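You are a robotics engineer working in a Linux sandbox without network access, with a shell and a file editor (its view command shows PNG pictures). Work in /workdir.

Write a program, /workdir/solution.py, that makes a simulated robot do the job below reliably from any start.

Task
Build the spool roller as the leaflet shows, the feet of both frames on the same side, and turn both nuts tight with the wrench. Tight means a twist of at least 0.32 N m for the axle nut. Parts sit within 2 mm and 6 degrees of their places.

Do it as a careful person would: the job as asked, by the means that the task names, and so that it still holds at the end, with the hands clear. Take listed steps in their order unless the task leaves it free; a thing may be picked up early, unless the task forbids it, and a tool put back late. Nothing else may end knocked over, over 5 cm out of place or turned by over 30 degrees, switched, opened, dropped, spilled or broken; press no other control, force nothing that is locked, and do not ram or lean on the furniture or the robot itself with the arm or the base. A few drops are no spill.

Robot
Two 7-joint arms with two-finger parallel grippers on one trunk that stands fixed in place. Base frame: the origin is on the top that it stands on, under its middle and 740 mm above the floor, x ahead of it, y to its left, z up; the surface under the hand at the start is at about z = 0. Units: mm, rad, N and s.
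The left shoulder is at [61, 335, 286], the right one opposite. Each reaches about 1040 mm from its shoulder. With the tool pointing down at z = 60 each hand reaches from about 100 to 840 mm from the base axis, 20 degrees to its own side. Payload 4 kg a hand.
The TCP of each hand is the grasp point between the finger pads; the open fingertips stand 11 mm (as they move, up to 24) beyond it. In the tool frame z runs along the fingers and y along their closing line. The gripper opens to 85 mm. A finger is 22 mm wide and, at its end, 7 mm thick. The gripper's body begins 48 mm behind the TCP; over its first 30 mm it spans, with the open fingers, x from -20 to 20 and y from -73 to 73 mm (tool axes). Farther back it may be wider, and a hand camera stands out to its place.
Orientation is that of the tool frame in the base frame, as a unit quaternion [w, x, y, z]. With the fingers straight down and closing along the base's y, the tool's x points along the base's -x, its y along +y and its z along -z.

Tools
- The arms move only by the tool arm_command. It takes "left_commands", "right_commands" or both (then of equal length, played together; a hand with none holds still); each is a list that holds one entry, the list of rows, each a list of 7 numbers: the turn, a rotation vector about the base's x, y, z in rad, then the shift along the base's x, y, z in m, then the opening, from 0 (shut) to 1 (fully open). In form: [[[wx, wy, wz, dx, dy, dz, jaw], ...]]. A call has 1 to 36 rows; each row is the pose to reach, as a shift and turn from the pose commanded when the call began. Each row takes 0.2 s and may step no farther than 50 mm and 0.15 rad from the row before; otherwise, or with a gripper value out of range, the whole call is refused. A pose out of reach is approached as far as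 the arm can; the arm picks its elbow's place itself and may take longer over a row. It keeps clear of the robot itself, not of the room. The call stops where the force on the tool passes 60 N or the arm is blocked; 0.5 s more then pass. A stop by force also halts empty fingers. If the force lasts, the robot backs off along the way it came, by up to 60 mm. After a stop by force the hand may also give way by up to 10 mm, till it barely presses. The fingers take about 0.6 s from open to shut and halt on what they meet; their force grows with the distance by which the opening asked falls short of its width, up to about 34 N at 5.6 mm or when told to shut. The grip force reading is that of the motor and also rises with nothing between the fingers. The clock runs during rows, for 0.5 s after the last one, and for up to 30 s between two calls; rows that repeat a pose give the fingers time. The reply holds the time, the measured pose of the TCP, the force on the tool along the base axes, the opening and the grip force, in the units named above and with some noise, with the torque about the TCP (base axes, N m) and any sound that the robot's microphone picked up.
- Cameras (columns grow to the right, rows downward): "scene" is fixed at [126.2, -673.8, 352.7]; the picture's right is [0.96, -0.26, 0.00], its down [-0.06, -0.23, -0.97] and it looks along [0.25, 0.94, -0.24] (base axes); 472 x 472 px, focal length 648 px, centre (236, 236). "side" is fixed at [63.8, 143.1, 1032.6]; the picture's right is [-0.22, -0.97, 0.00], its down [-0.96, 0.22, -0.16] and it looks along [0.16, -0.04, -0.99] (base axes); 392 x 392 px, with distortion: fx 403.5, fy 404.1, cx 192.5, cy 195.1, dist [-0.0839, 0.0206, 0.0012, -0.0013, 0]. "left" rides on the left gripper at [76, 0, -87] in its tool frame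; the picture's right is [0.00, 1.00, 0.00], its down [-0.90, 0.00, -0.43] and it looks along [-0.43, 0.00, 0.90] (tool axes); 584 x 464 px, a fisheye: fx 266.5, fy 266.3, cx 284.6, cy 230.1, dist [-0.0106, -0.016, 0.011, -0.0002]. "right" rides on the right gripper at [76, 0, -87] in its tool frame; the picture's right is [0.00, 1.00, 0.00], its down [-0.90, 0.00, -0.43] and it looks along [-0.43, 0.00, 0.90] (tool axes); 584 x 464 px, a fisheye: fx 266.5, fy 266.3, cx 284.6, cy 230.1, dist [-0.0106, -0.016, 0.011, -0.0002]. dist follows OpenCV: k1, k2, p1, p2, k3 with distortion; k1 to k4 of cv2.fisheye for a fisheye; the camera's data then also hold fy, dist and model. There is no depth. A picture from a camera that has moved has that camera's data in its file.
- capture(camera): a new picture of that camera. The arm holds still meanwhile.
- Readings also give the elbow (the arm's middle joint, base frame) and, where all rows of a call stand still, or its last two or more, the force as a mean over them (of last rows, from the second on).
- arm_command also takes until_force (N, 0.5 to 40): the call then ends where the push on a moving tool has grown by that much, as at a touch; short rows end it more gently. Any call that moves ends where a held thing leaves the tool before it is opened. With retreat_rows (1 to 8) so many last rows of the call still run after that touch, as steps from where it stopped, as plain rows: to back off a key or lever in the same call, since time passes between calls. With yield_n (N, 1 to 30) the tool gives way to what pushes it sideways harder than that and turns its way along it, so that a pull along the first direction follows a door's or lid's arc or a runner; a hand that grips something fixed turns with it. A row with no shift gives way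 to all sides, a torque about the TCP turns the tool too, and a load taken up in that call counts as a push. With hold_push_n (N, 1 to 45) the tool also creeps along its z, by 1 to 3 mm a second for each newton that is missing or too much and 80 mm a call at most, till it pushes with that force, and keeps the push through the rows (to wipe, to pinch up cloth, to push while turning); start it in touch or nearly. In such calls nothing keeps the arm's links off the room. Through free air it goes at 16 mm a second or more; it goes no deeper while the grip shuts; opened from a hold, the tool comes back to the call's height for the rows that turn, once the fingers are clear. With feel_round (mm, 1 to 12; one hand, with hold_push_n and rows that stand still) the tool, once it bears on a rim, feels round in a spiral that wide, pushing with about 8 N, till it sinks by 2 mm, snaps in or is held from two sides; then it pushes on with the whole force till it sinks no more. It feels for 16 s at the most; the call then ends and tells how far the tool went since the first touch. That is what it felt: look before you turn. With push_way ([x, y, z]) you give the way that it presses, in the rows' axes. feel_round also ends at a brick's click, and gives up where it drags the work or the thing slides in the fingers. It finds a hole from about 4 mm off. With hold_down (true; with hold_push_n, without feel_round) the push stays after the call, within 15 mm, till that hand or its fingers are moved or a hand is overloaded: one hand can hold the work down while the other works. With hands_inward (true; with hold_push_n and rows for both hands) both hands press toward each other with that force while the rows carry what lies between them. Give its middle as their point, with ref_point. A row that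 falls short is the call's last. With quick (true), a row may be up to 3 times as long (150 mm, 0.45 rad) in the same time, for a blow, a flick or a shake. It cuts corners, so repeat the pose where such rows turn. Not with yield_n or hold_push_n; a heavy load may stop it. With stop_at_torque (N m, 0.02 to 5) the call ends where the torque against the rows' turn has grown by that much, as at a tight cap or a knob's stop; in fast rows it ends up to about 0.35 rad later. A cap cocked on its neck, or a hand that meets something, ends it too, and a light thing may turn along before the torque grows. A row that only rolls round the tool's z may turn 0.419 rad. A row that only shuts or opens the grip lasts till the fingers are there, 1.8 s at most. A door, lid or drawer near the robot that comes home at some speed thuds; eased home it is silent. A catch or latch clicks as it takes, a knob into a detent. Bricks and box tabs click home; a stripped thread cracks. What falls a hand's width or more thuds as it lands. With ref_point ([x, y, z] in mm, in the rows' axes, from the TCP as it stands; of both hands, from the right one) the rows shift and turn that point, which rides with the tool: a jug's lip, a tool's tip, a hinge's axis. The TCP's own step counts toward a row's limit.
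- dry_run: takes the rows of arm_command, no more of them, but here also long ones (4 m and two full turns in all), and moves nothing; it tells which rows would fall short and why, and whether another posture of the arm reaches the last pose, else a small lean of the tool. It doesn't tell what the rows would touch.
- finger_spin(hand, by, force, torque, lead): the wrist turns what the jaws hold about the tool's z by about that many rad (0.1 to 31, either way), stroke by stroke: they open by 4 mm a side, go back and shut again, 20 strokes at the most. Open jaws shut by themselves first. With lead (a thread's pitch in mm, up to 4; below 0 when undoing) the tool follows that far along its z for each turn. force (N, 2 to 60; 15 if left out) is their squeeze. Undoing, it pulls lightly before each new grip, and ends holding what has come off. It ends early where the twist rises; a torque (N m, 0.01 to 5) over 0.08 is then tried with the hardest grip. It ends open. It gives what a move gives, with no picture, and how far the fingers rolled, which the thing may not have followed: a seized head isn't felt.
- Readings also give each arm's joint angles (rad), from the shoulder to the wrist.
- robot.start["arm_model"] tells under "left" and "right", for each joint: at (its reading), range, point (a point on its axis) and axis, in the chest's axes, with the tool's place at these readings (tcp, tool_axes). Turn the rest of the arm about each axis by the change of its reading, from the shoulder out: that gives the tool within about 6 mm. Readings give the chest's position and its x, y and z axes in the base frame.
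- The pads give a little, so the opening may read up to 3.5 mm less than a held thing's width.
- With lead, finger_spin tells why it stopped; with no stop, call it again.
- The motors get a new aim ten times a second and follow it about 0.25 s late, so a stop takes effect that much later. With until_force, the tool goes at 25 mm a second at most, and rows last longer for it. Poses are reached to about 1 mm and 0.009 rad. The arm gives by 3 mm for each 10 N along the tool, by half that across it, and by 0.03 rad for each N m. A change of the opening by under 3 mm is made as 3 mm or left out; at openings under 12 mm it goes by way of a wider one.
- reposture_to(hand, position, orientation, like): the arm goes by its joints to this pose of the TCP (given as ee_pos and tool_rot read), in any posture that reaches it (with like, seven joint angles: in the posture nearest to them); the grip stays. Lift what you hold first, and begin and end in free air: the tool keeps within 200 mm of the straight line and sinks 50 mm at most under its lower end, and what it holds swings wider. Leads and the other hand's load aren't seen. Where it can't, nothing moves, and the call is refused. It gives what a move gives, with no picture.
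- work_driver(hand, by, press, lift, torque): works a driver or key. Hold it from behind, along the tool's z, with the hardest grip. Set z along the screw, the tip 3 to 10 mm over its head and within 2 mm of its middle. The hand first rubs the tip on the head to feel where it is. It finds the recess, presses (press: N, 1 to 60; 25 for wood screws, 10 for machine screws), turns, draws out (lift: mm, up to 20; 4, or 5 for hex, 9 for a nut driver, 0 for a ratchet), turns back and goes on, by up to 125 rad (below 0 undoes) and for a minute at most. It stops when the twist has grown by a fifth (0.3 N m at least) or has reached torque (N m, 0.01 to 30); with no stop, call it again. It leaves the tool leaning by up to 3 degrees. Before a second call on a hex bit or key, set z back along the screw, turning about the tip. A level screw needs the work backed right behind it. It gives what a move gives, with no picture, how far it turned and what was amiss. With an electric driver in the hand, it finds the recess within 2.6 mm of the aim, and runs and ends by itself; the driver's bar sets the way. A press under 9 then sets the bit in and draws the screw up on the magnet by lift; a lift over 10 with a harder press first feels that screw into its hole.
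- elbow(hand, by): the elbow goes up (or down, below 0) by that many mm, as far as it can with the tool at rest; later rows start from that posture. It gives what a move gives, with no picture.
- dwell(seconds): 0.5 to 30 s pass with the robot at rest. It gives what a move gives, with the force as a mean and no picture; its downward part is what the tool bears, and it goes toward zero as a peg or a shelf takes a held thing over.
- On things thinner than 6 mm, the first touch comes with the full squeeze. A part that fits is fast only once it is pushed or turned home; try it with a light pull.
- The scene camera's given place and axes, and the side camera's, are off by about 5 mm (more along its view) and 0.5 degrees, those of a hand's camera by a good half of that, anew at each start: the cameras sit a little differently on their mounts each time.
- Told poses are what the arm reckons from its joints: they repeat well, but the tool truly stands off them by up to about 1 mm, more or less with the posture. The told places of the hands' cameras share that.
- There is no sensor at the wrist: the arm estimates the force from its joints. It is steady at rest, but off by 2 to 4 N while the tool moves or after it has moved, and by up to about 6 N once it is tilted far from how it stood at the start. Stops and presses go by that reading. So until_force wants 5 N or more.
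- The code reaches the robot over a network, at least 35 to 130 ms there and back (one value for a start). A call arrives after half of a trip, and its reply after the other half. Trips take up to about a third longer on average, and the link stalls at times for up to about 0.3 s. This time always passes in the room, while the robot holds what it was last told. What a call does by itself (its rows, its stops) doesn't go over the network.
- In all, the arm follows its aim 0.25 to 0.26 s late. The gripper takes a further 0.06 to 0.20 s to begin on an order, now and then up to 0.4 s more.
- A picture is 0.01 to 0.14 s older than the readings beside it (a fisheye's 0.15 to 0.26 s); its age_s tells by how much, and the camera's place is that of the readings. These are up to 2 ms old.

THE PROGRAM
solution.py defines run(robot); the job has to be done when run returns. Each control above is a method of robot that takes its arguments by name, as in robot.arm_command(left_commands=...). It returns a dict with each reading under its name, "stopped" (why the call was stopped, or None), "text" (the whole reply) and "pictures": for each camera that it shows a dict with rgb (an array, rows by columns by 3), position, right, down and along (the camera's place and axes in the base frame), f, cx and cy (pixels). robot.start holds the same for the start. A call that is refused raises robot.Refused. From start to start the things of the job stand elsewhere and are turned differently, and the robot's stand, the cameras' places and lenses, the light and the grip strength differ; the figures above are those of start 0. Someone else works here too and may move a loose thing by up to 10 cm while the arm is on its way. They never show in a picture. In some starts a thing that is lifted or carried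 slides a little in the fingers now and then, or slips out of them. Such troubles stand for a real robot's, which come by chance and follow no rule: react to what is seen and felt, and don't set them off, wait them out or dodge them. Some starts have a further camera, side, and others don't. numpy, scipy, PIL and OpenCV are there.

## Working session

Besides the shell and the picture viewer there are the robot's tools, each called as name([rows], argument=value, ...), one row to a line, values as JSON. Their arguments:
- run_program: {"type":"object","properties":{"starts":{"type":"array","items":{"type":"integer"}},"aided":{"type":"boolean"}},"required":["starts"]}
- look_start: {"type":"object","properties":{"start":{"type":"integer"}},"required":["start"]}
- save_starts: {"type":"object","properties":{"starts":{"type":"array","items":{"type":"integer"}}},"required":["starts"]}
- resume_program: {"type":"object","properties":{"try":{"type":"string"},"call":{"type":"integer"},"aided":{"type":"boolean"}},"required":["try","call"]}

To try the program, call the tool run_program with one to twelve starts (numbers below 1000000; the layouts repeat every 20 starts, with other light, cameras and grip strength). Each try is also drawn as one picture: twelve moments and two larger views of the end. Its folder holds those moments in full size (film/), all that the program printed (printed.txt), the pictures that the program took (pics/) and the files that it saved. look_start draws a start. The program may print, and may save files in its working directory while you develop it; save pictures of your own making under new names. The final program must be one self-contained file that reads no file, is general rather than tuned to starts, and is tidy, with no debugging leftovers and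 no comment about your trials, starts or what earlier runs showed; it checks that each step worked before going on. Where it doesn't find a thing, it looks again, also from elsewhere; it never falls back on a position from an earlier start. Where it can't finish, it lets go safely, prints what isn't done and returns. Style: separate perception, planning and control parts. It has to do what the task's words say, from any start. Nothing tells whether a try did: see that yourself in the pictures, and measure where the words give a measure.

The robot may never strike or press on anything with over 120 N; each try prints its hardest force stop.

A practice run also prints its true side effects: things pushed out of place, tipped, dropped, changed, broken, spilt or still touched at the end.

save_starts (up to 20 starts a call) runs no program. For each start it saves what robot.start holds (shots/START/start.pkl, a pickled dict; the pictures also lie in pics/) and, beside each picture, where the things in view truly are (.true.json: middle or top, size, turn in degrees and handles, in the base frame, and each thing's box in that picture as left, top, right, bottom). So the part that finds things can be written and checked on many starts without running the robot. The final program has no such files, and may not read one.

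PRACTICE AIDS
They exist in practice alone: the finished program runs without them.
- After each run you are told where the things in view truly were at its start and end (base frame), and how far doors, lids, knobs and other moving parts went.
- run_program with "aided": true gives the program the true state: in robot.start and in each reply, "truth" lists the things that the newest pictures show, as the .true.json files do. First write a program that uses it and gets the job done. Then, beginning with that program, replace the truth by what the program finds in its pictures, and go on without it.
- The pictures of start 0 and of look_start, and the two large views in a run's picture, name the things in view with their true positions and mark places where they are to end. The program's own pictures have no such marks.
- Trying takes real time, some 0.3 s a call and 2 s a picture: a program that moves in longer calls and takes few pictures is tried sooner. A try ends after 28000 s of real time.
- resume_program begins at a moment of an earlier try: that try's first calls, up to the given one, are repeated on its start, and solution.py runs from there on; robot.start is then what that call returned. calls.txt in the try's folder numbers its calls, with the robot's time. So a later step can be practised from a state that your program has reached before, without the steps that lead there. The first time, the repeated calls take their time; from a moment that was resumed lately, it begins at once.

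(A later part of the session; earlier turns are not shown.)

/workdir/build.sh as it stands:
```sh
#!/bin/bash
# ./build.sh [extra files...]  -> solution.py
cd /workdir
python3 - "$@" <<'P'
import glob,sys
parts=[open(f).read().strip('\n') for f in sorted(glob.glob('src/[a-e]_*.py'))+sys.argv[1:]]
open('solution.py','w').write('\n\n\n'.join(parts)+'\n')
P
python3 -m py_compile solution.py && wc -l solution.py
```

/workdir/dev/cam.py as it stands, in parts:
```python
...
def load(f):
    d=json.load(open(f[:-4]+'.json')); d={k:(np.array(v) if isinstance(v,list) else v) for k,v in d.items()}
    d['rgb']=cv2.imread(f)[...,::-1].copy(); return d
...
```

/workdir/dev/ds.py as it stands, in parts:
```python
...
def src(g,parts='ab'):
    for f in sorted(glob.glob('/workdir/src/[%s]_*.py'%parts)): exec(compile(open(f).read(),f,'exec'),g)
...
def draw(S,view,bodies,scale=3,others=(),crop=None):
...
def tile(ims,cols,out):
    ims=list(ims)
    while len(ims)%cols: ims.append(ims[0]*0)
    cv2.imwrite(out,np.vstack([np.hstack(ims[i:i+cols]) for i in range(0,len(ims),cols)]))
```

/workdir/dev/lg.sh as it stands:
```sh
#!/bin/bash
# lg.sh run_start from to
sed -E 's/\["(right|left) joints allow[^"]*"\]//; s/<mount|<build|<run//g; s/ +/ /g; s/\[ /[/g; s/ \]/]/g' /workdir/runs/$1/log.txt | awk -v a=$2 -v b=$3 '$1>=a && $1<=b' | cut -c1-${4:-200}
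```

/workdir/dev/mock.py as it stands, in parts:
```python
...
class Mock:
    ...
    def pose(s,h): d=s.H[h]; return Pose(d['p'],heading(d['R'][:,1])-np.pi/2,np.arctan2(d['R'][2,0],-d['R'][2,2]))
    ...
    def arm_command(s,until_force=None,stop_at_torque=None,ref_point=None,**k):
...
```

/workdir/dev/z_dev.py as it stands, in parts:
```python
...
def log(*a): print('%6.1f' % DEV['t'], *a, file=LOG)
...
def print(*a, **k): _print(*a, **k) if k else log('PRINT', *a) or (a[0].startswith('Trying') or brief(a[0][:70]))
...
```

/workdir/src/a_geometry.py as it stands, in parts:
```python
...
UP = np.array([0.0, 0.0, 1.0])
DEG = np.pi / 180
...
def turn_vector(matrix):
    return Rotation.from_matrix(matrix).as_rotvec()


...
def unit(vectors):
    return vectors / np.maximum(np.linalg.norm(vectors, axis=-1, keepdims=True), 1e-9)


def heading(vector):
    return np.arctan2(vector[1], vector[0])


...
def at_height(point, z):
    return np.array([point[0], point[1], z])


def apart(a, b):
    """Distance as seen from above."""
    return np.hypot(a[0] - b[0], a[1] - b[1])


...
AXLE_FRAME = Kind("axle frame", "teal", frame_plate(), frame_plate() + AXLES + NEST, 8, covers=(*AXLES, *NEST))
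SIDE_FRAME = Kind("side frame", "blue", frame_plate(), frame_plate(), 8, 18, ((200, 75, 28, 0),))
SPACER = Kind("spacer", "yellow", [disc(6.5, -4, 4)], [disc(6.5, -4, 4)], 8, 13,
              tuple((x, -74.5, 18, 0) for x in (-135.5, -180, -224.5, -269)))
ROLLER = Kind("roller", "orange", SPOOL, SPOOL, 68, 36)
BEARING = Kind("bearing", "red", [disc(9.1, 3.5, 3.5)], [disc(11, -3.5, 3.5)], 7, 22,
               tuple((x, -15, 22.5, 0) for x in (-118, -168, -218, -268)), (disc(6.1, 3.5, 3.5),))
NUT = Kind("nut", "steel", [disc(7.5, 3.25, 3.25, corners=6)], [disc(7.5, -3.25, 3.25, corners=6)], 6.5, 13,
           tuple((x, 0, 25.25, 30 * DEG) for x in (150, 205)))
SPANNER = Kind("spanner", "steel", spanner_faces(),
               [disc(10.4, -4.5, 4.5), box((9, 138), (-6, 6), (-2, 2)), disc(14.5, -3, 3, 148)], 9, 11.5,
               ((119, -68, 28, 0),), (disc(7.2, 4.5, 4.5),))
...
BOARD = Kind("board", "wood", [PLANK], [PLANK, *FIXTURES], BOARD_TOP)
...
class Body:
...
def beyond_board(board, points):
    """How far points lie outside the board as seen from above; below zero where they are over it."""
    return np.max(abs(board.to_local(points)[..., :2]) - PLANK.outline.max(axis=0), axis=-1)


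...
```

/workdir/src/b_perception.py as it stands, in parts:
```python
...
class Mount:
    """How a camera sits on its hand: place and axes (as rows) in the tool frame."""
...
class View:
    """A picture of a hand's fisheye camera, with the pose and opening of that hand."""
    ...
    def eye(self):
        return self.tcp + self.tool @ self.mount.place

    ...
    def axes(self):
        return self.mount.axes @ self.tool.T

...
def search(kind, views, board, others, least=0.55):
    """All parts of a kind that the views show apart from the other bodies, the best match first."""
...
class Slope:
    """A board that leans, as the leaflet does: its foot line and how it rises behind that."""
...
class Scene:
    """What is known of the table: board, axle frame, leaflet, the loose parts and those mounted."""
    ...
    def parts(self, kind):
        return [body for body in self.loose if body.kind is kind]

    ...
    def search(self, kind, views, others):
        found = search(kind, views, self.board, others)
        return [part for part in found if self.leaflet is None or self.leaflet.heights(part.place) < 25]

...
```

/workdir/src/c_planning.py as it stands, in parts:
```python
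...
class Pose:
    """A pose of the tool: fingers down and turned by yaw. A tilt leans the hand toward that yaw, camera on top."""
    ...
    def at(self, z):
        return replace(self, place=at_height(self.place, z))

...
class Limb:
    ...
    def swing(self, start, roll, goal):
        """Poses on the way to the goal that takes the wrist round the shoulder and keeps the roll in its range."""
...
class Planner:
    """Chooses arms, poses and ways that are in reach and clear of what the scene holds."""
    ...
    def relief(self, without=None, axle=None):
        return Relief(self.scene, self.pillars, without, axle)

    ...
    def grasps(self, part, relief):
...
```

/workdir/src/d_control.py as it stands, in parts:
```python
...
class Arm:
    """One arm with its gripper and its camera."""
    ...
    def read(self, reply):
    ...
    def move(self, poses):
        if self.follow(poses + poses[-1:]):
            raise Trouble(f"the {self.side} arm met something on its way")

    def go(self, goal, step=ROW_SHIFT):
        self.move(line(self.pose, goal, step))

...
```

```bash
cd /workdir/runs; ../dev/lg.sh 009_start122 135 200; cat 009_start*/log.txt | grep -o 'w [0-9.]* [a-zA-Z].*' | sed -E 's/w [0-9.]* //; s/\["(right|left) joints.*//; s/[0-9.]+/N/g' | sort | uniq -c | sort -rn | head
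```

```text
 137.8 r touch<pick<take<fetch [289.7 28.9 43.6] y-209.8 t0.0 r86 F [-1.5 -0.5 1.3] T [-0.13 -0.46 0.04] w 32.8 W226
 138.8 r go<settle<pick<take [290.2 29. 43.7] y-210.3 t0.0 r85 F [-1.4 -0.1 1.2] T [-0.17 -0.42 0.03] w 32.8 W227
 139.8 r go<settle<pick<take [290.7 27.9 45.1] y-210.3 t0.0 r86 F [-1.8 -0.1 0.6] T [-0.14 -0.52 0.06] w 32.8 W228
 140.9 r go<settle<pick<take [289.4 28.7 44.] y-209.8 t0.0 r86 F [-0.8 -0.2 0.8] T [-0.06 -0.32 0.06] w 32.8 W229
 141.9 r nudge<grip<pick<take [289.4 28.7 44.1] y-209.8 t0.0 r86 F [-0.9 -0.4 1.] T [-0.01 -0.33 0.06] w 22.1 W232
 143.3 r go<rise<pick<take [289.6 28.6 60.1] y-209.8 t0.0 r86 F [-0.8 -0.5 0.1] T [-0.01 -0.08 -0.05] w 22.1 W235
 146.0 r travel<hover<thread_on [304.8 -38.6 164.9] y-225.0 t-0.0 r83 F [0.7 -0.7 1.2] T [-0.05 0.09 -0.08] w 22.1 W240
 147.1 r hover<thread_on [304.8 -38.5 164.8] y-224.9 t-0.0 r83 F [0.5 -0.5 1.1] T [-0.09 0.06 -0.07] w 22.1 W242
 147.1 look 18
 147.1 refit True axle frame [305.07 -89.51 18.27] up s0.89 truth-est [-0.07 -0.6 -0.27] tilt 0 yaw -90.67
 147.1 in_hand [0.51 0. 21.5] -> [0.26 -0. 21.5] bearing [304.96 -38.64 143.3] up s0.64 truth-est [0.04 -0.36 -0.3] tilt 0
 148.3 r go<settle<thread_on [305.6 -39.2 154.2] y-224.9 t0.1 r83 F [-0.5 -0.1 1.7] T [-0.01 -0.25 -0.07] w 22.1 W245
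 150.4 r go<thread_on [306.3 -38.6 146.8] y-224.9 t0.1 r83 F [-2.6 -1.6 17.] T [-0.09 0.01 -0.11] w 22.1 W251
 151.2 r nudge<thread_on [306. -38.8 146.8] y-224.9 t0.2 r83 F [-1. 0.8 7.7] T [-0.06 -0.1 -0.13] w 22.1 W255
 152.8 r nudge<grip<release<thread_on [305.8 -38.8 146.7] y-224.9 t0.2 r83 F [-0.4 -0.1 1.6] T [-0.03 -0.11 -0.15] w 32.8 W261
 153.9 r go<rise<clear_axle<thread_on [305.7 -39.2 161.9] y-224.9 t0.2 r83 F [-0.3 -0.1 1.8] T [-0.26 -0.18 -0.16] w 32.8 W262
 155.0 r inspect [305.7 -39.2 161.7] y-224.9 t0.2 r83 F [-0.5 0.2 1.5] T [-0.28 -0.17 -0.18] w 32.8 W263
 155.0 look 19
 155.0 refit True axle frame [305.03 -89.7 18.27] up s0.88 truth-est [-0.03 -0.41 -0.27] tilt 0 yaw -90.68
 155.0 height bearing [305.62 -39.7 33.77] up s0.00 truth-est [0.38 -0.3 91.23] tilt 1
 155.0 ## h92.3
 159.3 r travel<push_home [305.7 -39.8 163.7] y-135.3 t-0.4 r163 F [-0.2 -1.1 0.4] T [-0.04 -0.03 -0.04] w 0.0 W270
 160.4 r go<settle<push_home [305.3 -39.6 158.1] y-134.8 t-0.0 r163 F [0.2 -0.6 0.6] T [-0.1 -0.11 0.02] w 0.0 W271
 163.2 r touch<push<push_home [306. -39. 150.3] y-134.7 t0.3 r162 F [-4.2 -4.7 30.2] T [-0.29 0.01 -0.08] w 0.0 W286
 163.2 push ended -0.09991304341249929
 164.2 r go<rise<push_home [306.1 -39.4 150.3] y-135.0 t0.4 r162 F [-2.8 -4. 23.8] T [-0.22 -0.12 -0.05] w 0.0 W298
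 165.7 r nudge<grip<push_home [306.2 -39.1 150.7] y-135.0 t0.4 r162 F [0.2 0.3 2.8] T [0. -0.14 -0.05] w 10.9 W309
 166.8 r go<settle<push_home [306.3 -38.9 150.6] y-135.0 t0.3 r162 F [0.2 -0.9 19.2] T [-0.05 -0.01 -0.06] w 10.9 W314
 167.8 r go<settle<push_home [306. -39.3 150.6] y-135.0 t0.0 r162 F [1.8 2.3 11.6] T [0.07 -0.05 -0.04] w 10.9 W319
 168.8 r go<settle<push_home [305.4 -40. 150.5] y-135.0 t-0.3 r162 F [1.7 2.6 7.5] T [0.07 -0.08 -0.05] w 10.9 W326
 172.5 r touch<push_home [305.2 -39.8 90.] y-135.0 t-0.0 r157 F [-1.2 -1.4 21.3] T [-0.05 -0.2 -0.03] w 10.9 W344
 173.5 r leave_push<push_home [304.3 -41.8 95.] y-135.0 t-0.4 r158 F [-0.5 0. -0.6] T [-0.1 -0.17 -0.11] w 10.9 W348
 174.5 r nudge<grip<leave_push<push_home [304.1 -41.4 94.9] y-135.0 t-0.4 r158 F [-0.3 -0.3 -0.7] T [-0.06 -0.14 -0.08] w 22.7 W349
 175.9 r go<rise<clear_axle<leave_push [304. -41. 164.9] y-135.0 t-0.2 r163 F [0.1 -0.6 -0.2] T [0. -0.14 -0.09] w 22.7 W351
 180.2 r travel<push_home [303.7 -36.3 166.2] y-240.3 t33.9 r43 F [-1.1 -0.4 0.] T [-0.08 -0.4 0.05] w 22.7 W355
 181.3 r go<settle<push_home [303.4 -35.4 166.] y-239.7 t33.9 r43 F [-1.1 -0.2 -0.2] T [-0.1 -0.38 0.07] w 22.7 W357
 182.3 r go<settle<push_home [303.9 -36.2 166.3] y-239.7 t34.3 r44 F [-0.9 0. -0.2] T [-0.17 -0.32 0.02] w 22.7 W358
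 183.3 r go<settle<push_home [302.4 -35.8 166.1] y-240.3 t33.8 r44 F [-0.4 -0.4 -0.1] T [-0.14 -0.26 -0.08] w 22.7 W359
 185.4 r go<push_home [303.6 -35.7 105.7] y-240.3 t33.9 r40 F [-1.3 -0.5 0.4] T [0.02 -0.4 0.11] w 22.7 W361
 186.4 r nudge<grip<push_home [303.6 -35.7 105.7] y-240.3 t33.9 r40 F [-1.5 -0.4 0.4] T [0.02 -0.4 0.1] w 10.9 W362
 187.4 r go<settle<push_home [303.6 -35.8 99.9] y-239.8 t34.4 r39 F [-1.3 -0.6 1.2] T [0.21 -0.45 0.12] w 10.9 W363
 188.5 r go<settle<push_home [303.6 -35.9 100.] y-239.8 t34.0 r39 F [-1.1 -0.5 1.] T [0.13 -0.36 0.06] w 10.9 W364
 189.6 r go<settle<push_home [303.8 -35.8 100.] y-240.3 t33.8 r40 F [-1.1 0.1 0.6] T [-0.07 -0.38 -0.06] w 10.9 W365
 193.6 r touch<push<push_home [303.1 -35. 63.2] y-240.0 t34.3 r37 F [-1.7 -1. 32.8] T [-0.01 -0.06 -0.06] w 11.5 W383
 193.6 push ended -0.44933560414206397
 194.6 r leave_push<push_home [302.5 -36.3 64.] y-239.8 t34.1 r38 F [0.4 0.1 1.7] T [0.02 -0.08 -0.15] w 10.9 W391
 195.6 r nudge<grip<leave_push<push_home [302.5 -36.2 64.] y-239.8 t34.1 r38 F [0.5 0.3 1.8] T [0. -0.07 -0.15] w 22.7 W392
 197.5 r go<rise<clear_axle<leave_push [302.6 -35.9 165.9] y-239.9 t34.0 r44 F [-0.9 0.4 1.7] T [0.1 -0.14 0.] w 22.7 W394
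 199.8 r travel<look_from<inspect [316.1 -56.1 165.2] y-239.9 t0.1 r76 F [0.9 -0.2 1.3] T [-0.03 0.15 -0.04] w 85.1 W397
     15 stopped in row N (right hand): the force on the tool changed by as much as was asked; the 
      6 stopped in row N (right hand): the force on the tool changed by as much as was asked; the  
      1 stopped in row N (left hand): the force on the tool changed by as much as was asked; the c 
      1 stopped in row N (left hand): the force on the tool changed by as much as was asked; the  
```

```bash
cd /workdir/runs; grep -B12 -m1 "fingers missed" 009_start123/log.txt | sed -E 's/\["(right|left) joints allow[^"]*"\]//; s/ +/ /g' | cut -c1-260; echo; grep -B7 -m1 "fingers missed" 009_start129/log.txt | sed -E 's/\["(right|left) joints allow[^"]*"\]//; s/ +/ /g' | cut -c1-260; grep -h "stopped in" 009_start*/log.txt | head -5 | cut -c1-200; for s in 121 122 129 130; do grep -h " part " 009_start$s/log.txt | grep -E "spacer|roller" | grep -E "lying|tilt [1-9]"; done
```

```text
 315.3 r travel<take<fetch<mount [393.7 182.9 121. ] y0.7 t-36.0 r255 F [-0.6 1.7 -0.8] T [-0.22 0.04 -0.01] w 44.5 W706
 316.4 r take<fetch<mount<build [393.8 182.8 121.4] y0.7 t-36.0 r255 F [-0.6 1.8 -0.8] T [-0.23 0.04 0. ] w 44.5 W707
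 316.4 look 28
 316.4 look_again roller [401.03 183.25 18.07] lying s0.61 truth-est [-0.03 -0.25 -1.07] tilt 90 moved 0.6
 316.4 ## |rroll*/-36
 316.4 grasp Pose(place=array([394.3 , 183.15, 27.33]), yaw=np.float64(0.013859869677500303), tilt=np.float64(-0.6283185307179586)) [ 0. -0. 11.45] 5.781148661447893
 318.0 r go<settle<pick<take [394.3 183.6 121.3] y0.7 t-36.0 r255 F [-0.7 1.5 -2. ] T [-0.25 -0.13 0.03] w 44.5 W712
 319.0 r go<settle<pick<take [395.4 182.9 121.2] y0.7 t-36.0 r255 F [-1. 1.1 -1.9] T [-0.23 -0.12 0.02] w 44.5 W714
 320.0 r go<settle<pick<take [393.7 182.9 122. ] y0.7 t-36.0 r255 F [-0.2 1.7 -1.9] T [-0.17 -0.03 -0.17] w 44.5 W715
 324.8 r touch<pick<take<fetch [394.4 183.2 27.4] y0.7 t-36.0 r245 F [-0.9 0.5 -1.3] T [-0.12 -0.13 0.19] w 44.5 W720
 326.4 r nudge<grip<pick<take [394.3 183.3 27.4] y0.7 t-36.0 r245 F [-0.8 0.6 -1.4] T [-0.12 -0.12 0.19] w 28.1 W722
 327.4 r nudge<grip<release<pick [394.3 183.4 27.4] y0.7 t-36.0 r245 F [-0.9 0.4 -1.3] T [-0.13 -0.15 0.21] w 40.0 W723
 327.4 ## [the fingers missed the roller]

 58.4 r go<settle<pick<take [220.1 -85.7 120.6] y-255.2 t-0.3 r43 F [ 1.7 -0.6 0. ] T [ 0.16 -0.02 -0.1 ] w 22.5 W91
 62.5 r touch<pick<take<fetch [220.8 -85.5 40.5] y-254.6 t0.0 r40 F [ 0.6 0. -0.4] T [ 0. -0.14 -0.09] w 22.5 W98
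 63.5 r go<settle<pick<take [220.7 -85.5 40.6] y-255.2 t0.2 r39 F [ 0.2 0.2 -0.6] T [-0.14 -0.17 -0.03] w 22.5 W99
 64.4 r go<settle<pick<take [219.6 -84. 41. ] y-254.7 t-0.3 r40 F [ 0.5 -0.2 -0.7] T [ 0.02 -0.23 -0.26] w 22.5 W100
 65.3 r go<settle<pick<take [220.1 -85.7 40.3] y-255.2 t0.1 r40 F [ 0.5 0. -0.5] T [ 0.02 -0.11 -0.01] w 22.5 W101
 66.3 r nudge<grip<pick<take [220.1 -85.7 40.3] y-255.2 t0.1 r40 F [ 0.6 0.1 -0.6] T [ 0.02 -0.1 0. ] w 0.0 W102
 67.2 r nudge<grip<release<pick [220.1 -85.7 40.2] y-255.2 t0.1 r40 F [ 0.5 0.1 -0.4] T [ 0.02 -0.12 0. ] w 8.0 W103
 67.2 ## [the fingers missed the spacer]
 412.5 r touch<thread_on<mount<build [305.1  59.3 118.3] y-90.0 t-0.2 r210 F [0.7 1.2 1.5] T [-0.19  0.1   0.02] w 34.6 stopped in row 18 (right hand): the force on the tool changed by as much as was 
 428.3 r touch<push<push_home<mount [305.8  60.5 128.4] y-119.9 t0.3 r185 F [ 0.  -0.2  0.5] T [ 0.09 -0.14  0.07] w 22.8 stopped in row 10 (right hand): the force on the tool changed by as much as wa
 430.5 r touch<push<push_home<mount [305.1  59.5 128.2] y-120.0 t0.2 r185 F [0.3 0.6 0.5] T [0.08 0.02 0.02] w 22.8 stopped in row 4 (right hand): the force on the tool changed by as much as was asked
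 446.1 r touch<push<push_home<mount [304.6  60.  128.4] y-120.1 t0.2 r184 F [-0.1  1.   0.8] T [-0.06 -0.02  0.08] w 22.8 stopped in row 10 (right hand): the force on the tool changed by as much as wa
 448.4 r touch<push<push_home<mount [304.7  60.  128.4] y-119.8 t-0.3 r184 F [ 0.5 -0.3  2. ] T [0.17 0.03 0.07] w 22.8 stopped in row 4 (right hand): the force on the tool changed by as much as was a
  50.1 part spacer [139.63  53.09   6.5 ] lying s0.89 truth-est [-0.63 -0.09 -0.5 ] tilt 90
  50.4 part spacer [357.04 215.36   6.5 ] lying s0.95 truth-est [-1.04 -0.36 -0.5 ] tilt 90
  47.9 part spacer [184.55 204.91   6.5 ] lying s0.79 truth-est [ 0.45 -0.91 -0.5 ] tilt 90
  49.1 part roller [472.53 184.78  19.4 ] lying s0.77 truth-est [-0.53 -0.78 -1.4 ] tilt 90
  49.1 part spacer [184.8  131.38   4.  ] up s0.86 truth-est [ 0.2  -0.38  0.  ] tilt 180
  49.1 part spacer [282.81 279.86   6.5 ] lying s0.72 truth-est [-0.81 -0.86  0.5 ] tilt 90
```

```bash
cd /workdir/dev && cat > rl.py <<'E'
"""reload looks of a real run"""
from ds import *
S=globals(); src(S,'a-e')
KINDS={k.name:k for k in (AXLE_FRAME,SIDE_FRAME,SPACER,ROLLER,BEARING,NUT,SPANNER,BOARD)}
def body(s): return s and Body(KINDS[s[0]],s[1].copy(),s[2].copy(),s[3])
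class Run:
    def __init__(s,name):
        s.d='/workdir/runs/'+name; s.L=pickle.load(open(s.d+'/looks.pkl','rb')); s.st=int(name.split('start')[1])
        fs=sorted(glob.glob(s.d+'/pics/*.png')); s.fs=[f for f in fs if not os.path.basename(f).startswith('000_')]
    def view(s,k):
        l=s.L[k]; m=Mount.__new__(Mount); m.__dict__.update(l['mount'])
        return View(dict(l['pic'],rgb=cv2.imread(s.fs[k])[...,::-1].copy()),l['tcp'],l['w'],m)
    def scene(s,k):
        l=s.L[k]; sc=Scene(); sc.frame,sc.board=body(l['frame']),body(l['board']); sc.loose=[body(b) for b in l['loose']]; sc.mounted=[body(b) for b in l['mounted']]
        sc.leaflet=l['leaflet'] and Slope(**l['leaflet']); return sc
    def held(s,k): return body(s.L[k]['held'])
    def planner(s,k):
        import mock
        st=pickle.load(open(f'/workdir/shots/{s.st%20}/start.pkl','rb'))
        class R: start=st
        arms=[Arm(R,h) for h in('right','left')]
        for a in arms: a.calibrated=True; a.roll=np.pi; a.resting=a.side!=s.L[k]['side']
        return Planner(s.scene(k),arms)
    def truth(s,k,name): return [t for t in s.L[k]['truth'] if name in t['name']]
E
sed -i '/import mock/d' rl.py
cat > t5.py <<'E'
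from rl import *
ims=[]
for st,kind in ((121,SPACER),(122,SPACER),(129,SPACER),(130,ROLLER)):
    r=Run(f'009_start{st}'); P=r.planner(len(r.L)-1); sc=P.scene; print(st,len(r.L),len(r.fs),sc.board.place,sc.board.yaw/DEG,sc.leaflet)
    for p in sc.parts(kind):
        print('  ',p.place,p.axes[:,2],beyond_board(sc.board,p.place),len(list(P.grasps(p,P.relief(without=p)))))
        if not p.upright:
            k=min(range(3,7),key=lambda k:apart(r.view(k).eye,p.place)); ims.append(draw(S,r.view(k),[p,sc.board],6 if kind is SPACER else 1.5,(),(p.place,180)))
tile(ims,4,'/workdir/pics/m1.png')
E
python3 t5.py
```

```text
121 55 55 [255.04  10.13   7.  ] -89.56417744716492 Slope(foot=array([404.74, -60.6 ,   0.  ]), back=array([ 1.  , -0.04, -0.  ]), rise=np.float64(1.73651018022536), half_width=255.0)
   [238.09 359.95   4.  ] [0. 0. 1.] 49.94331442785466 171
   [140.72  52.83   4.  ] [0. 0. 1.] 3.996095119597072 0
122 66 66 [305.18 -90.17   7.  ] -89.74827797390294 Slope(foot=array([ 450.54, -174.7 ,    0.  ]), back=array([ 1.  , -0.08, -0.  ]), rise=np.float64(1.7478907666100534), half_width=255.0)
   [355.97 212.59   6.5 ] [-0.8  0.6  0. ] 2.5343873178636613 0
129 57 57 [305.77 -89.76   7.  ] -90.12570780333711 Slope(foot=array([ 480.99, -153.16,    0.  ]), back=array([ 0.99, -0.13, -0.  ]), rise=np.float64(1.7379792959095843), half_width=255.0)
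   [184.55 204.91   6.5 ] [0.84 0.54 0.  ] 11.86077605536586 0
130 43 43 [305.03 -39.63   7.  ] -89.98330510750972 Slope(foot=array([458.  , -60.99,   0.  ]), back=array([ 1.  , -0.05, -0.  ]), rise=np.float64(1.7472325321690925), half_width=255.0)
   [472.53 184.78  19.4 ] [-0.99  0.13  0.01] 57.570043444106204 0
```

View /workdir/pics/m1.png

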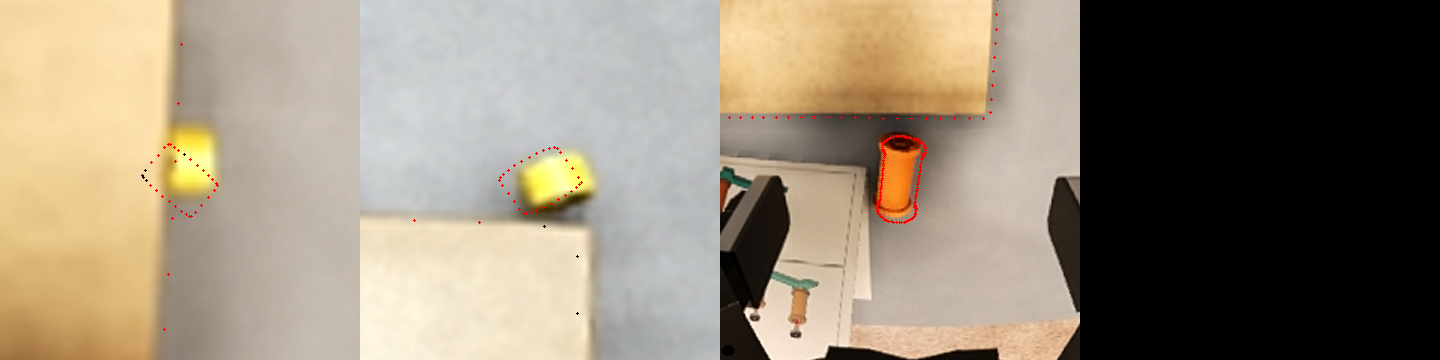

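```bash
cd /workdir/dev && cat > st1.py <<'E'
import re,sys,glob,numpy as np,collections
np.set_printoptions(precision=2,suppress=True,linewidth=200)
V=lambda s:np.array([float(x) for x in s.split()])
D=collections.defaultdict(list); H=collections.defaultdict(list)
for f in sorted(glob.glob(f'/workdir/runs/{sys.argv[1]}_start*/log.txt')):
    L=open(f).read().split('\n'); yaw=0; fe=0
    for i,l in enumerate(L):
        m=re.search(r' y(-?[\d.]+) t(-?[\d.]+) r',l)
        if m: yaw=float(m[1])*np.pi/180
        m=re.search(r'refit True.*truth-est \[(.*?)\]',l)
        if m: fe=V(m[1]); D['frame'].append(np.r_[fe,0,0,0])
        m=re.search(r'in_hand \[(.*?)\] -> \[(.*?)\] ([a-z ]+) \[.* s([\d.]+) truth-est \[(.*?)\]',l)
        if m:
            e=V(m[5])-fe*[1,1,0]; X=-np.array([np.cos(yaw),np.sin(yaw),0]); Y=np.array([-np.sin(yaw),np.cos(yaw),0]); d=V(m[2])-V(m[1])
            D[m[3]].append([e@X,e@Y,e[2],d[0],d[1],float(m[4])])
        m=re.search(r'height ([a-z ]+) \[.*truth-est \[(.*?)\]',l)
        if m and L[i+1].split()[-1]!='h-': H[m[1]].append(float(L[i+1].split()[-1][1:])-V(m[2])[2])
for k,v in D.items(): v=np.array(v); print(k,len(v),'mean',v.mean(0),'sd',v.std(0))
for k,v in H.items(): v=np.array(v); print('h',k,len(v),np.percentile(v,[0,10,50,90,100]))
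E
python3 st1.py 009; ./lg.sh 009_start126 560 625 170 | grep -v settle
```

```text
frame 334 mean [-0.02 -0.01  0.01  0.    0.    0.  ] sd [0.47 0.53 0.24 0.   0.   0.  ]
spacer 27 mean [ 0.01  0.03  0.11 -0.04  0.07  0.74] sd [0.65 0.48 0.32 0.16 0.22 0.09]
bearing 35 mean [-0.25 -0.29 -0.04  0.08  0.23  0.85] sd [0.73 0.5  0.67 0.53 0.14 0.15]
roller 17 mean [-0.48 -0.14 -0.57 -0.01  0.22  0.63] sd [0.89 0.41 2.46 0.75 0.33 0.06]
side frame 1 mean [ 1.02 -0.91  0.11  0.33  0.33  0.93] sd [0. 0. 0. 0. 0. 0.]
h spacer 27 [-0.63 -0.43  0.35  1.36  2.01]
h bearing 87 [-2.31 -1.51 -0.25  0.94  2.01]
h roller 21 [-5.05 -4.61 -0.43  2.09  2.39]
 560.5 l inspect [255. -39.7 161.6] y-225.0 t0.1 r200 F [0.3 0. -1.3] T [0.19 0.06 -0.08] w 22.7 W1310
 560.5 look 52
 560.5 refit True axle frame [255.62 -90.85 17.65] up s0.82 truth-est [-0.62 0.85 0.35] tilt 0 yaw -90.01
 560.5 height spacer [255.63 -40.85 103.65] up s0.00 truth-est [0.37 -0.15 0.35] tilt 0
 560.5 ## h0.6
 563.5 l travel<take<fetch [150.6 -168.2 120.] y-239.7 t-0.0 r205 F [-0.7 -1.6 -2.5] T [0.09 -0.18 0.2] w 22.7 W1315
 564.5 l take<fetch [150.6 -168.4 120.4] y-239.7 t-0.0 r205 F [-0.8 -1.3 -2.6] T [0.05 -0.19 0.2] w 22.7 W1316
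 564.5 look 53
 564.5 look_again spacer [149.93 -168.32 18.] up s0.82 truth-est [0.07 0.32 0.] tilt 0 moved 0.6
 564.5 ## |lspac
 564.5 grasp Pose(place=array([149.93, -168.32, 40.39]), yaw=np.float64(2.0943951023931953), tilt=np.float64(0.0)) [0. 0. 22.39] 0.2783386912924737
 572.2 l touch<pick<take<fetch [150.4 -168.2 40.6] y-240.0 t0.2 r206 F [1.3 -2.6 0.2] T [0.47 0.21 0.29] w 22.7 W1325
 576.1 l nudge<grip<pick<take [149.7 -168.7 40.6] y-240.0 t-0.2 r206 F [-1.2 -0.3 -1.] T [-0.11 -0.19 0.05] w 12.8 W1330
 577.5 l go<rise<pick<take [149.4 -168.7 57.1] y-240.0 t-0.2 r206 F [-0.9 0.3 0.1] T [0.08 -0.12 -0.05] w 12.8 W1334
 580.1 l travel<hover<thread_on [256.3 -141.5 166.6] y-224.9 t0.4 r206 F [-1.2 -0.6 -0.4] T [0.13 -0.25 0.04] w 12.8 W1339
 581.2 l hover<thread_on [256.3 -141.4 166.7] y-224.9 t0.4 r206 F [-1.2 -0.4 -0.2] T [0.11 -0.25 0.04] w 12.8 W1340
 581.2 look 54
 581.2 refit True axle frame [255.08 -90.97 17.65] up s0.81 truth-est [-0.08 1.04 0.35] tilt 0 yaw -89.50
 581.2 in_hand [-0.67 0. 22.9] -> [-0.67 0. 22.9] spacer [256.03 -140.96 143.79] up s0.82 truth-est [0.97 -0.04 0.21] tilt 1
 586.1 l touch<find_axle<thread_on [256.1 -141.1 151.8] y-225.2 t0.1 r205 F [-0.8 -0.2 0.] T [0.2 -0.03 0.14] w 12.8 stopped in row 6 (left hand): the force on the tool c
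 587.0 l go<rise<find_axle<thread_on [256.2 -141.4 155.] y-225.2 t0.2 r205 F [-0.3 0.3 -1.1] T [-0.16 -0.04 -0.07] w 12.8 W1358
 591.6 l touch<find_axle<thread_on [255.3 -140.6 146.] y-225.2 t0.1 r205 F [-1.1 -0.6 1.2] T [0.3 -0.2 0.15] w 12.8 W1368
 591.6 ## PROBE1.3
 593.8 l touch<thread_on [255. -140.6 126.5] y-224.7 t0.3 r206 F [1.8 -1.7 2.3] T [0.22 0.23 0.17] w 12.8 W1378
 594.7 l nudge<grip<release<thread_on [254.9 -140.4 124.7] y-224.7 t0.1 r206 F [0.5 -0.3 -0.3] T [0.1 -0.06 0.24] w 22.7 W1383
 595.9 l go<rise<clear_axle<thread_on [254.9 -139.4 164.6] y-224.7 t0.3 r206 F [-1.5 -0.8 -1.3] T [0.19 -0.2 0.07] w 22.7 W1384
 596.9 l inspect [254.9 -139.4 164.3] y-224.7 t0.1 r206 F [-1.4 -0.8 -1.5] T [0.18 -0.19 0.07] w 22.7 W1385
 596.9 look 55
 596.9 refit True axle frame [255.22 -90.69 17.65] up s0.78 truth-est [-0.22 0.74 0.35] tilt 0 yaw -89.68
 596.9 height spacer [255.5 -140.69 103.65] up s0.00 truth-est [-0.5 -0.31 0.35] tilt 0
 596.9 ## h0.7
 600.3 l travel<take<fetch [327.2 -291.3 120.3] y-269.8 t-0.4 r162 F [-2. 0.4 0.8] T [-0.19 -0.48 0.1] w 27.5 W1390
 601.4 l take<fetch [326.9 -291.3 120.1] y-269.8 t-0.4 r162 F [-1.8 0.4 0.9] T [-0.18 -0.45 0.1] w 27.5 W1391
 601.4 look 56
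 601.4 look_again side frame [329.71 -289.98 28.] up s0.85 truth-est [0.29 -0.05 0.] tilt 0 moved 2.2
 601.4 ## |lside
 601.4 grasp Pose(place=array([324.71, -289.97, 49.8]), yaw=np.float64(1.5680142342435062), tilt=np.float64(0.0)) [0. -5. 21.8] 0.4318255531756356
 608.4 l touch<pick<take<fetch [325.5 -289.8 49.5] y89.7 t-0.1 r162 F [0. 0.4 -1.9] T [-0.19 0.02 0.08] w 27.5 W1399
 612.3 l nudge<grip<pick<take [325.1 -289.9 49.5] y89.7 t0.3 r163 F [0.5 -2.3 0.3] T [0.49 0.01 0.21] w 17.9 W1408
 613.7 l go<rise<pick<take [324.3 -290.6 65.9] y89.7 t0.0 r162 F [-1.7 -0.9 -2.7] T [0.13 -0.27 0.] w 17.9 W1412
 616.8 l travel<hover<thread_on [250.5 -90.3 165.1] y-269.8 t0.2 r165 F [-1.4 -0.2 1.3] T [0.11 -0.22 0.23] w 17.9 W1417
 617.9 l hover<thread_on [250.7 -90.4 165.3] y-269.8 t0.2 r165 F [-1.3 -0.1 1.3] T [0.11 -0.2 0.23] w 17.9 W1419
 617.9 look 57
 617.9 refit True axle frame [255.31 -90.9 17.65] up s0.81 truth-est [-0.31 0.88 0.35] tilt 0 yaw -90.15
 617.9 in_hand [-0.01 -5. 21.4] -> [0.32 -4.67 21.4] side frame [255.4 -90.82 143.91] up s0.93 truth-est [0.6 -0.14 0.11] tilt 0
 622.6 l touch<find_axle<thread_on [250.2 -90.3 145.4] y89.7 t0.0 r165 F [-1.7 -1.8 0.2] T [0.35 -0.3 0.09] w 17.9 W1427
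 624.4 l touch<thread_on [250.7 -90.6 133.4] y89.8 t0.2 r166 F [-1.2 0.5 3.7] T [0.17 -0.14 0.12] w 17.9 W1439
```

```bash
cd /workdir && cat > dev/x6.py <<'E'
import os
START = int(os.getcwd().split('start')[-1].split('_')[0])
def run(robot):
    np.set_printoptions(precision=2, suppress=True, linewidth=250)
    F = open('log.txt', 'w', buffering=1)
    arm = Arm(robot, 'right'); spot = np.array([235., 60, 0]) if START % 20 == 0 else np.array([520., 25, 0])
    arm.opening = 0
    arm.move(arm.limb.swing(arm.pose, arm.roll, Pose(at_height(spot, 200), heading(spot - arm.limb.shoulder) + np.pi)))
    def cmd(shifts, **o):
        r = robot.arm_command(right_commands=[[[0, 0, 0, *[float(v) / 1000 for v in s], 0] for s in shifts]], **o); arm.read(r); return r
    base = arm.place.copy(); A0 = arm.axes.copy(); C = np.zeros(3); rng = np.random.default_rng(0)
    def note(tag, r): print(tag, 'C', C, 'err', arm.place - base - C, 'rot', turn_vector(arm.axes @ A0.T) * 1000, 'F', arm.force, 'T', arm.torque, 't', r['t'], (r['stopped'] or '')[:30], file=F)
    if START < 20:
        for d in [np.eye(3)[k] * s * 10 for k in range(3) for s in (1, -1)] * 2:
            note(f'A{d}', cmd([d, d, d * 0, d * 0]))
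        for d in [np.eye(3)[k] * s * 10 for k in range(3) for s in (1, -1)]:
            note(f'A4{d}', cmd([d, d] + [d * 0] * 8))
        for k in range(3):
            for s in [1] * 10 + [-1] * 10:
                d = np.eye(3)[k] * 0.25 * s; r = cmd([d]); C = C + d; note('B', r)
        for k in range(8):
            d = unit(rng.normal(size=3)) * 8; note('Cdither', cmd([d, d] + [np.array([1, 1, 1]) * a for a in (3, -2.2, 1.6, -1.1, .7, -.4, 0, 0)]))
        for k in range(8):
            d = np.array([.25, .25, 0]); r = cmd([d + 10 * UP, d + 10 * UP, d + 5 * UP, d, d]); C = C + d; note('D', r)
    else:
        d = -155. * UP; r = cmd([d * k / 8 for k in range(1, 9)]); C = C + d; note('low', r)
        for k in range(20):
            d = -2 * UP; r = cmd([d, d]); C = C + d; note('E', r)
            if arm.force[2] > 48 or r['stopped']: break
        for f in (20, 40):
            cmd([UP * 20, UP * 40]); arm.go(arm.pose.at(46)); C = arm.place - base
            note(f'until{f}', cmd([-1.6 * k * UP for k in range(1, 30)], until_force=f)); note('then', cmd([0 * UP] * 2))
        cmd([UP * 20, UP * 40]); arm.go(arm.pose.at(42)); C = arm.place - base
        r = cmd([0 * UP] * 10, hold_push_n=40); note('hold', r); print(r['text'], file=F); note('then', cmd([0 * UP] * 2))
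        note('up', cmd([UP * 20, UP * 40]))
E
./build.sh dev/x6.py
```

```text
1763 solution.py
```

run_program(starts=[0,11,20,31], aided=true)

```text
start 0: the program ran to its end; ended at 120 s after 95 calls; force stops 0; side effects: none; picture: runs/010_start0/film.png
truly, at the start (base frame, mm): axle spacer middle [191.0, 289.0, 6.0], turned 90.0 degrees; axle spacer middle [209.0, 186.0, 18.0], turned 121.0 degrees; skate bearing middle [290.0, 378.0, 23.0], turned -90.0 degrees; skate bearing middle [290.0, 328.0, 23.0], turned -90.0 degrees; flanged roller middle [346.0, 262.0, 48.0], turned -43.0 degrees; axle spacer middle [190.0, 319.0, 6.0], turned 89.0 degrees; axle spacer middle [240.0, 161.0, 18.0], turned 140.0 degrees; skate bearing middle [290.0, 278.0, 23.0], turned -90.0 degrees; skate bearing middle [290.0, 228.0, 23.0], turned -90.0 degrees; flanged roller middle [353.0, 96.0, 48.0], turned -175.0 degrees; side frame middle [371.0, -90.0, 28.0], turned -90.0 degrees; axle nut middle [305.0, -40.0, 25.0], turned -90.0 degrees; axle nut middle [305.0, -95.0, 25.0], turned -90.0 degrees; axle frame middle [296.0, 110.0, 70.0], turned -90.0 degrees; roller kit board middle [305.0, 110.0, 13.0], turned -90.0 degrees; spanner middle [237.0, -85.0, 28.0], turned -90.0 degrees
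truly, at the end (base frame, mm): axle spacer middle [191.0, 289.0, 6.0], turned 90.0 degrees; axle spacer middle [209.0, 186.0, 18.0], turned 121.0 degrees; skate bearing middle [290.0, 378.0, 23.0], turned -90.0 degrees; skate bearing middle [290.0, 328.0, 23.0], turned -90.0 degrees; flanged roller middle [346.0, 262.0, 48.0], turned -43.0 degrees; axle spacer middle [190.0, 319.0, 6.0], turned 89.0 degrees; axle spacer middle [240.0, 161.0, 18.0], turned 140.0 degrees; skate bearing middle [290.0, 278.0, 23.0], turned -90.0 degrees; skate bearing middle [290.0, 228.0, 23.0], turned -90.0 degrees; flanged roller middle [353.0, 96.0, 48.0], turned -175.0 degrees; side frame middle [371.0, -90.0, 28.0], turned -90.0 degrees; axle nut middle [305.0, -40.0, 25.0], turned -90.0 degrees; axle nut middle [305.0, -95.0, 25.0], turned -90.0 degrees; axle frame middle [296.0, 110.0, 70.0], turned -90.0 degrees; roller kit board middle [305.0, 110.0, 13.0], turned -90.0 degrees; spanner middle [237.0, -85.0, 28.0], turned -90.0 degrees

start 11: the program ran to its end; ended at 125 s after 95 calls; force stops 0; side effects: none; picture: runs/010_start11/film.png
truly, at the start (base frame, mm): axle spacer middle [233.0, 49.0, 4.0], turned 141.0 degrees; axle spacer middle [637.0, -65.0, 18.0], turned 31.0 degrees; skate bearing middle [272.0, -60.0, 23.0], turned 0.0 degrees; skate bearing middle [322.0, -60.0, 23.0], turned 0.0 degrees; flanged roller middle [417.0, 101.0, 18.0], turned 0.0 degrees; axle spacer middle [233.0, -56.0, 4.0], turned -155.0 degrees; axle spacer middle [592.0, -105.0, 18.0], turned -75.0 degrees; skate bearing middle [372.0, -60.0, 23.0], turned 0.0 degrees; skate bearing middle [422.0, -60.0, 23.0], turned 0.0 degrees; flanged roller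 middle [627.0, 23.0, 48.0], turned -137.0 degrees; side frame middle [740.0, 21.0, 28.0], turned 0.0 degrees; axle nut middle [690.0, -45.0, 25.0], turned 0.0 degrees; axle nut middle [745.0, -45.0, 25.0], turned 0.0 degrees; roller leaflet middle [582.0, 232.0, 133.0], turned 0.0 degrees; axle frame middle [540.0, -54.0, 70.0], turned 0.0 degrees; roller kit board middle [540.0, -45.0, 13.0], turned 0.0 degrees
truly, at the end (base frame, mm): axle spacer middle [233.0, 49.0, 4.0], turned 141.0 degrees; axle spacer middle [637.0, -65.0, 18.0], turned 31.0 degrees; skate bearing middle [272.0, -60.0, 23.0], turned 0.0 degrees; skate bearing middle [322.0, -60.0, 23.0], turned 0.0 degrees; flanged roller middle [417.0, 101.0, 18.0], turned 0.0 degrees; axle spacer middle [233.0, -56.0, 4.0], turned -155.0 degrees; axle spacer middle [592.0, -105.0, 18.0], turned -75.0 degrees; skate bearing middle [372.0, -60.0, 23.0], turned 0.0 degrees; skate bearing middle [422.0, -60.0, 23.0], turned 0.0 degrees; flanged roller middle [627.0, 23.0, 48.0], turned -137.0 degrees; side frame middle [740.0, 21.0, 28.0], turned 0.0 degrees; axle nut middle [690.0, -45.0, 25.0], turned 0.0 degrees; axle nut middle [745.0, -45.0, 25.0], turned 0.0 degrees; axle frame middle [540.0, -54.0, 70.0], turned 0.0 degrees; roller kit board middle [540.0, -45.0, 13.0], turned 0.0 degrees; roller leaflet middle [582.0, 232.0, 133.0], turned 0.0 degrees

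start 20: the program ran to its end; ended at 41 s after 30 calls; force stops 0; side effects: none; picture: runs/010_start20/film.png
truly, at the start (base frame, mm): axle spacer middle [191.0, 289.0, 6.0], turned 90.0 degrees; axle spacer middle [209.0, 186.0, 18.0], turned 121.0 degrees; skate bearing middle [290.0, 378.0, 23.0], turned -90.0 degrees; skate bearing middle [290.0, 328.0, 23.0], turned -90.0 degrees; flanged roller middle [346.0, 262.0, 48.0], turned -43.0 degrees; axle spacer middle [190.0, 319.0, 6.0], turned 89.0 degrees; axle spacer middle [240.0, 161.0, 18.0], turned 140.0 degrees; skate bearing middle [290.0, 278.0, 23.0], turned -90.0 degrees; skate bearing middle [290.0, 228.0, 23.0], turned -90.0 degrees; flanged roller middle [353.0, 96.0, 48.0], turned -175.0 degrees; side frame middle [371.0, -90.0, 28.0], turned -90.0 degrees; axle nut middle [305.0, -40.0, 25.0], turned -90.0 degrees; axle nut middle [305.0, -95.0, 25.0], turned -90.0 degrees; axle frame middle [296.0, 110.0, 70.0], turned -90.0 degrees; roller kit board middle [305.0, 110.0, 13.0], turned -90.0 degrees; roller leaflet middle [558.0, 167.0, 133.0], turned -84.0 degrees
truly, at the end (base frame, mm): axle spacer middle [191.0, 289.0, 6.0], turned 90.0 degrees; axle spacer middle [209.0, 186.0, 18.0], turned 121.0 degrees; skate bearing middle [290.0, 378.0, 23.0], turned -90.0 degrees; skate bearing middle [290.0, 328.0, 23.0], turned -90.0 degrees; flanged roller middle [346.0, 262.0, 48.0], turned -43.0 degrees; axle spacer middle [190.0, 319.0, 6.0], turned 89.0 degrees; axle spacer middle [240.0, 161.0, 18.0], turned 140.0 degrees; skate bearing middle [290.0, 278.0, 23.0], turned -90.0 degrees; skate bearing middle [290.0, 228.0, 23.0], turned -90.0 degrees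; flanged roller middle [353.0, 96.0, 48.0], turned -175.0 degrees; side frame middle [371.0, -90.0, 28.0], turned -90.0 degrees; axle nut middle [305.0, -40.0, 25.0], turned -90.0 degrees; axle nut middle [305.0, -95.0, 25.0], turned -90.0 degrees; axle frame middle [296.0, 110.0, 70.0], turned -90.0 degrees; roller kit board middle [305.0, 110.0, 13.0], turned -90.0 degrees; spanner middle [237.0, -85.0, 28.0], turned -90.0 degrees

start 31: the program ran to its end; ended at 48 s after 35 calls; force stops 0; side effects: none; picture: runs/010_start31/film.png
truly, at the start (base frame, mm): axle spacer middle [233.0, 49.0, 4.0], turned 141.0 degrees; axle spacer middle [637.0, -65.0, 18.0], turned 31.0 degrees; skate bearing middle [272.0, -60.0, 23.0], turned 0.0 degrees; skate bearing middle [322.0, -60.0, 23.0], turned 0.0 degrees; flanged roller middle [417.0, 101.0, 18.0], turned 0.0 degrees; axle spacer middle [233.0, -56.0, 4.0], turned -155.0 degrees; axle spacer middle [592.0, -105.0, 18.0], turned -75.0 degrees; skate bearing middle [372.0, -60.0, 23.0], turned 0.0 degrees; skate bearing middle [422.0, -60.0, 23.0], turned 0.0 degrees; flanged roller middle [627.0, 23.0, 48.0], turned -137.0 degrees; side frame middle [740.0, 21.0, 28.0], turned 0.0 degrees; axle nut middle [690.0, -45.0, 25.0], turned 0.0 degrees; axle nut middle [745.0, -45.0, 25.0], turned 0.0 degrees; roller leaflet middle [582.0, 232.0, 133.0], turned 0.0 degrees; axle frame middle [540.0, -54.0, 70.0], turned 0.0 degrees; roller kit board middle [540.0, -45.0, 13.0], turned 0.0 degrees
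truly, at the end (base frame, mm): axle spacer middle [233.0, 49.0, 4.0], turned 141.0 degrees; axle spacer middle [642.0, -61.0, 18.0], turned 30.0 degrees; skate bearing middle [277.0, -54.0, 23.0], turned 0.0 degrees; skate bearing middle [327.0, -54.0, 23.0], turned 0.0 degrees; flanged roller middle [423.0, 104.0, 18.0], turned 0.0 degrees; axle spacer middle [233.0, -56.0, 4.0], turned -155.0 degrees; axle spacer middle [596.0, -101.0, 18.0], turned -76.0 degrees; skate bearing middle [377.0, -54.0, 23.0], turned 0.0 degrees; skate bearing middle [427.0, -55.0, 23.0], turned 0.0 degrees; flanged roller middle [632.0, 27.0, 48.0], turned -137.0 degrees; side frame middle [745.0, 24.0, 28.0], turned 0.0 degrees; axle nut middle [695.0, -42.0, 25.0], turned 0.0 degrees; axle nut middle [750.0, -42.0, 25.0], turned 0.0 degrees; axle frame middle [545.0, -50.0, 70.0], turned 0.0 degrees; roller kit board middle [545.0, -41.0, 13.0], turned 0.0 degrees; roller leaflet middle [583.0, 233.0, 133.0], turned 0.0 degrees
```

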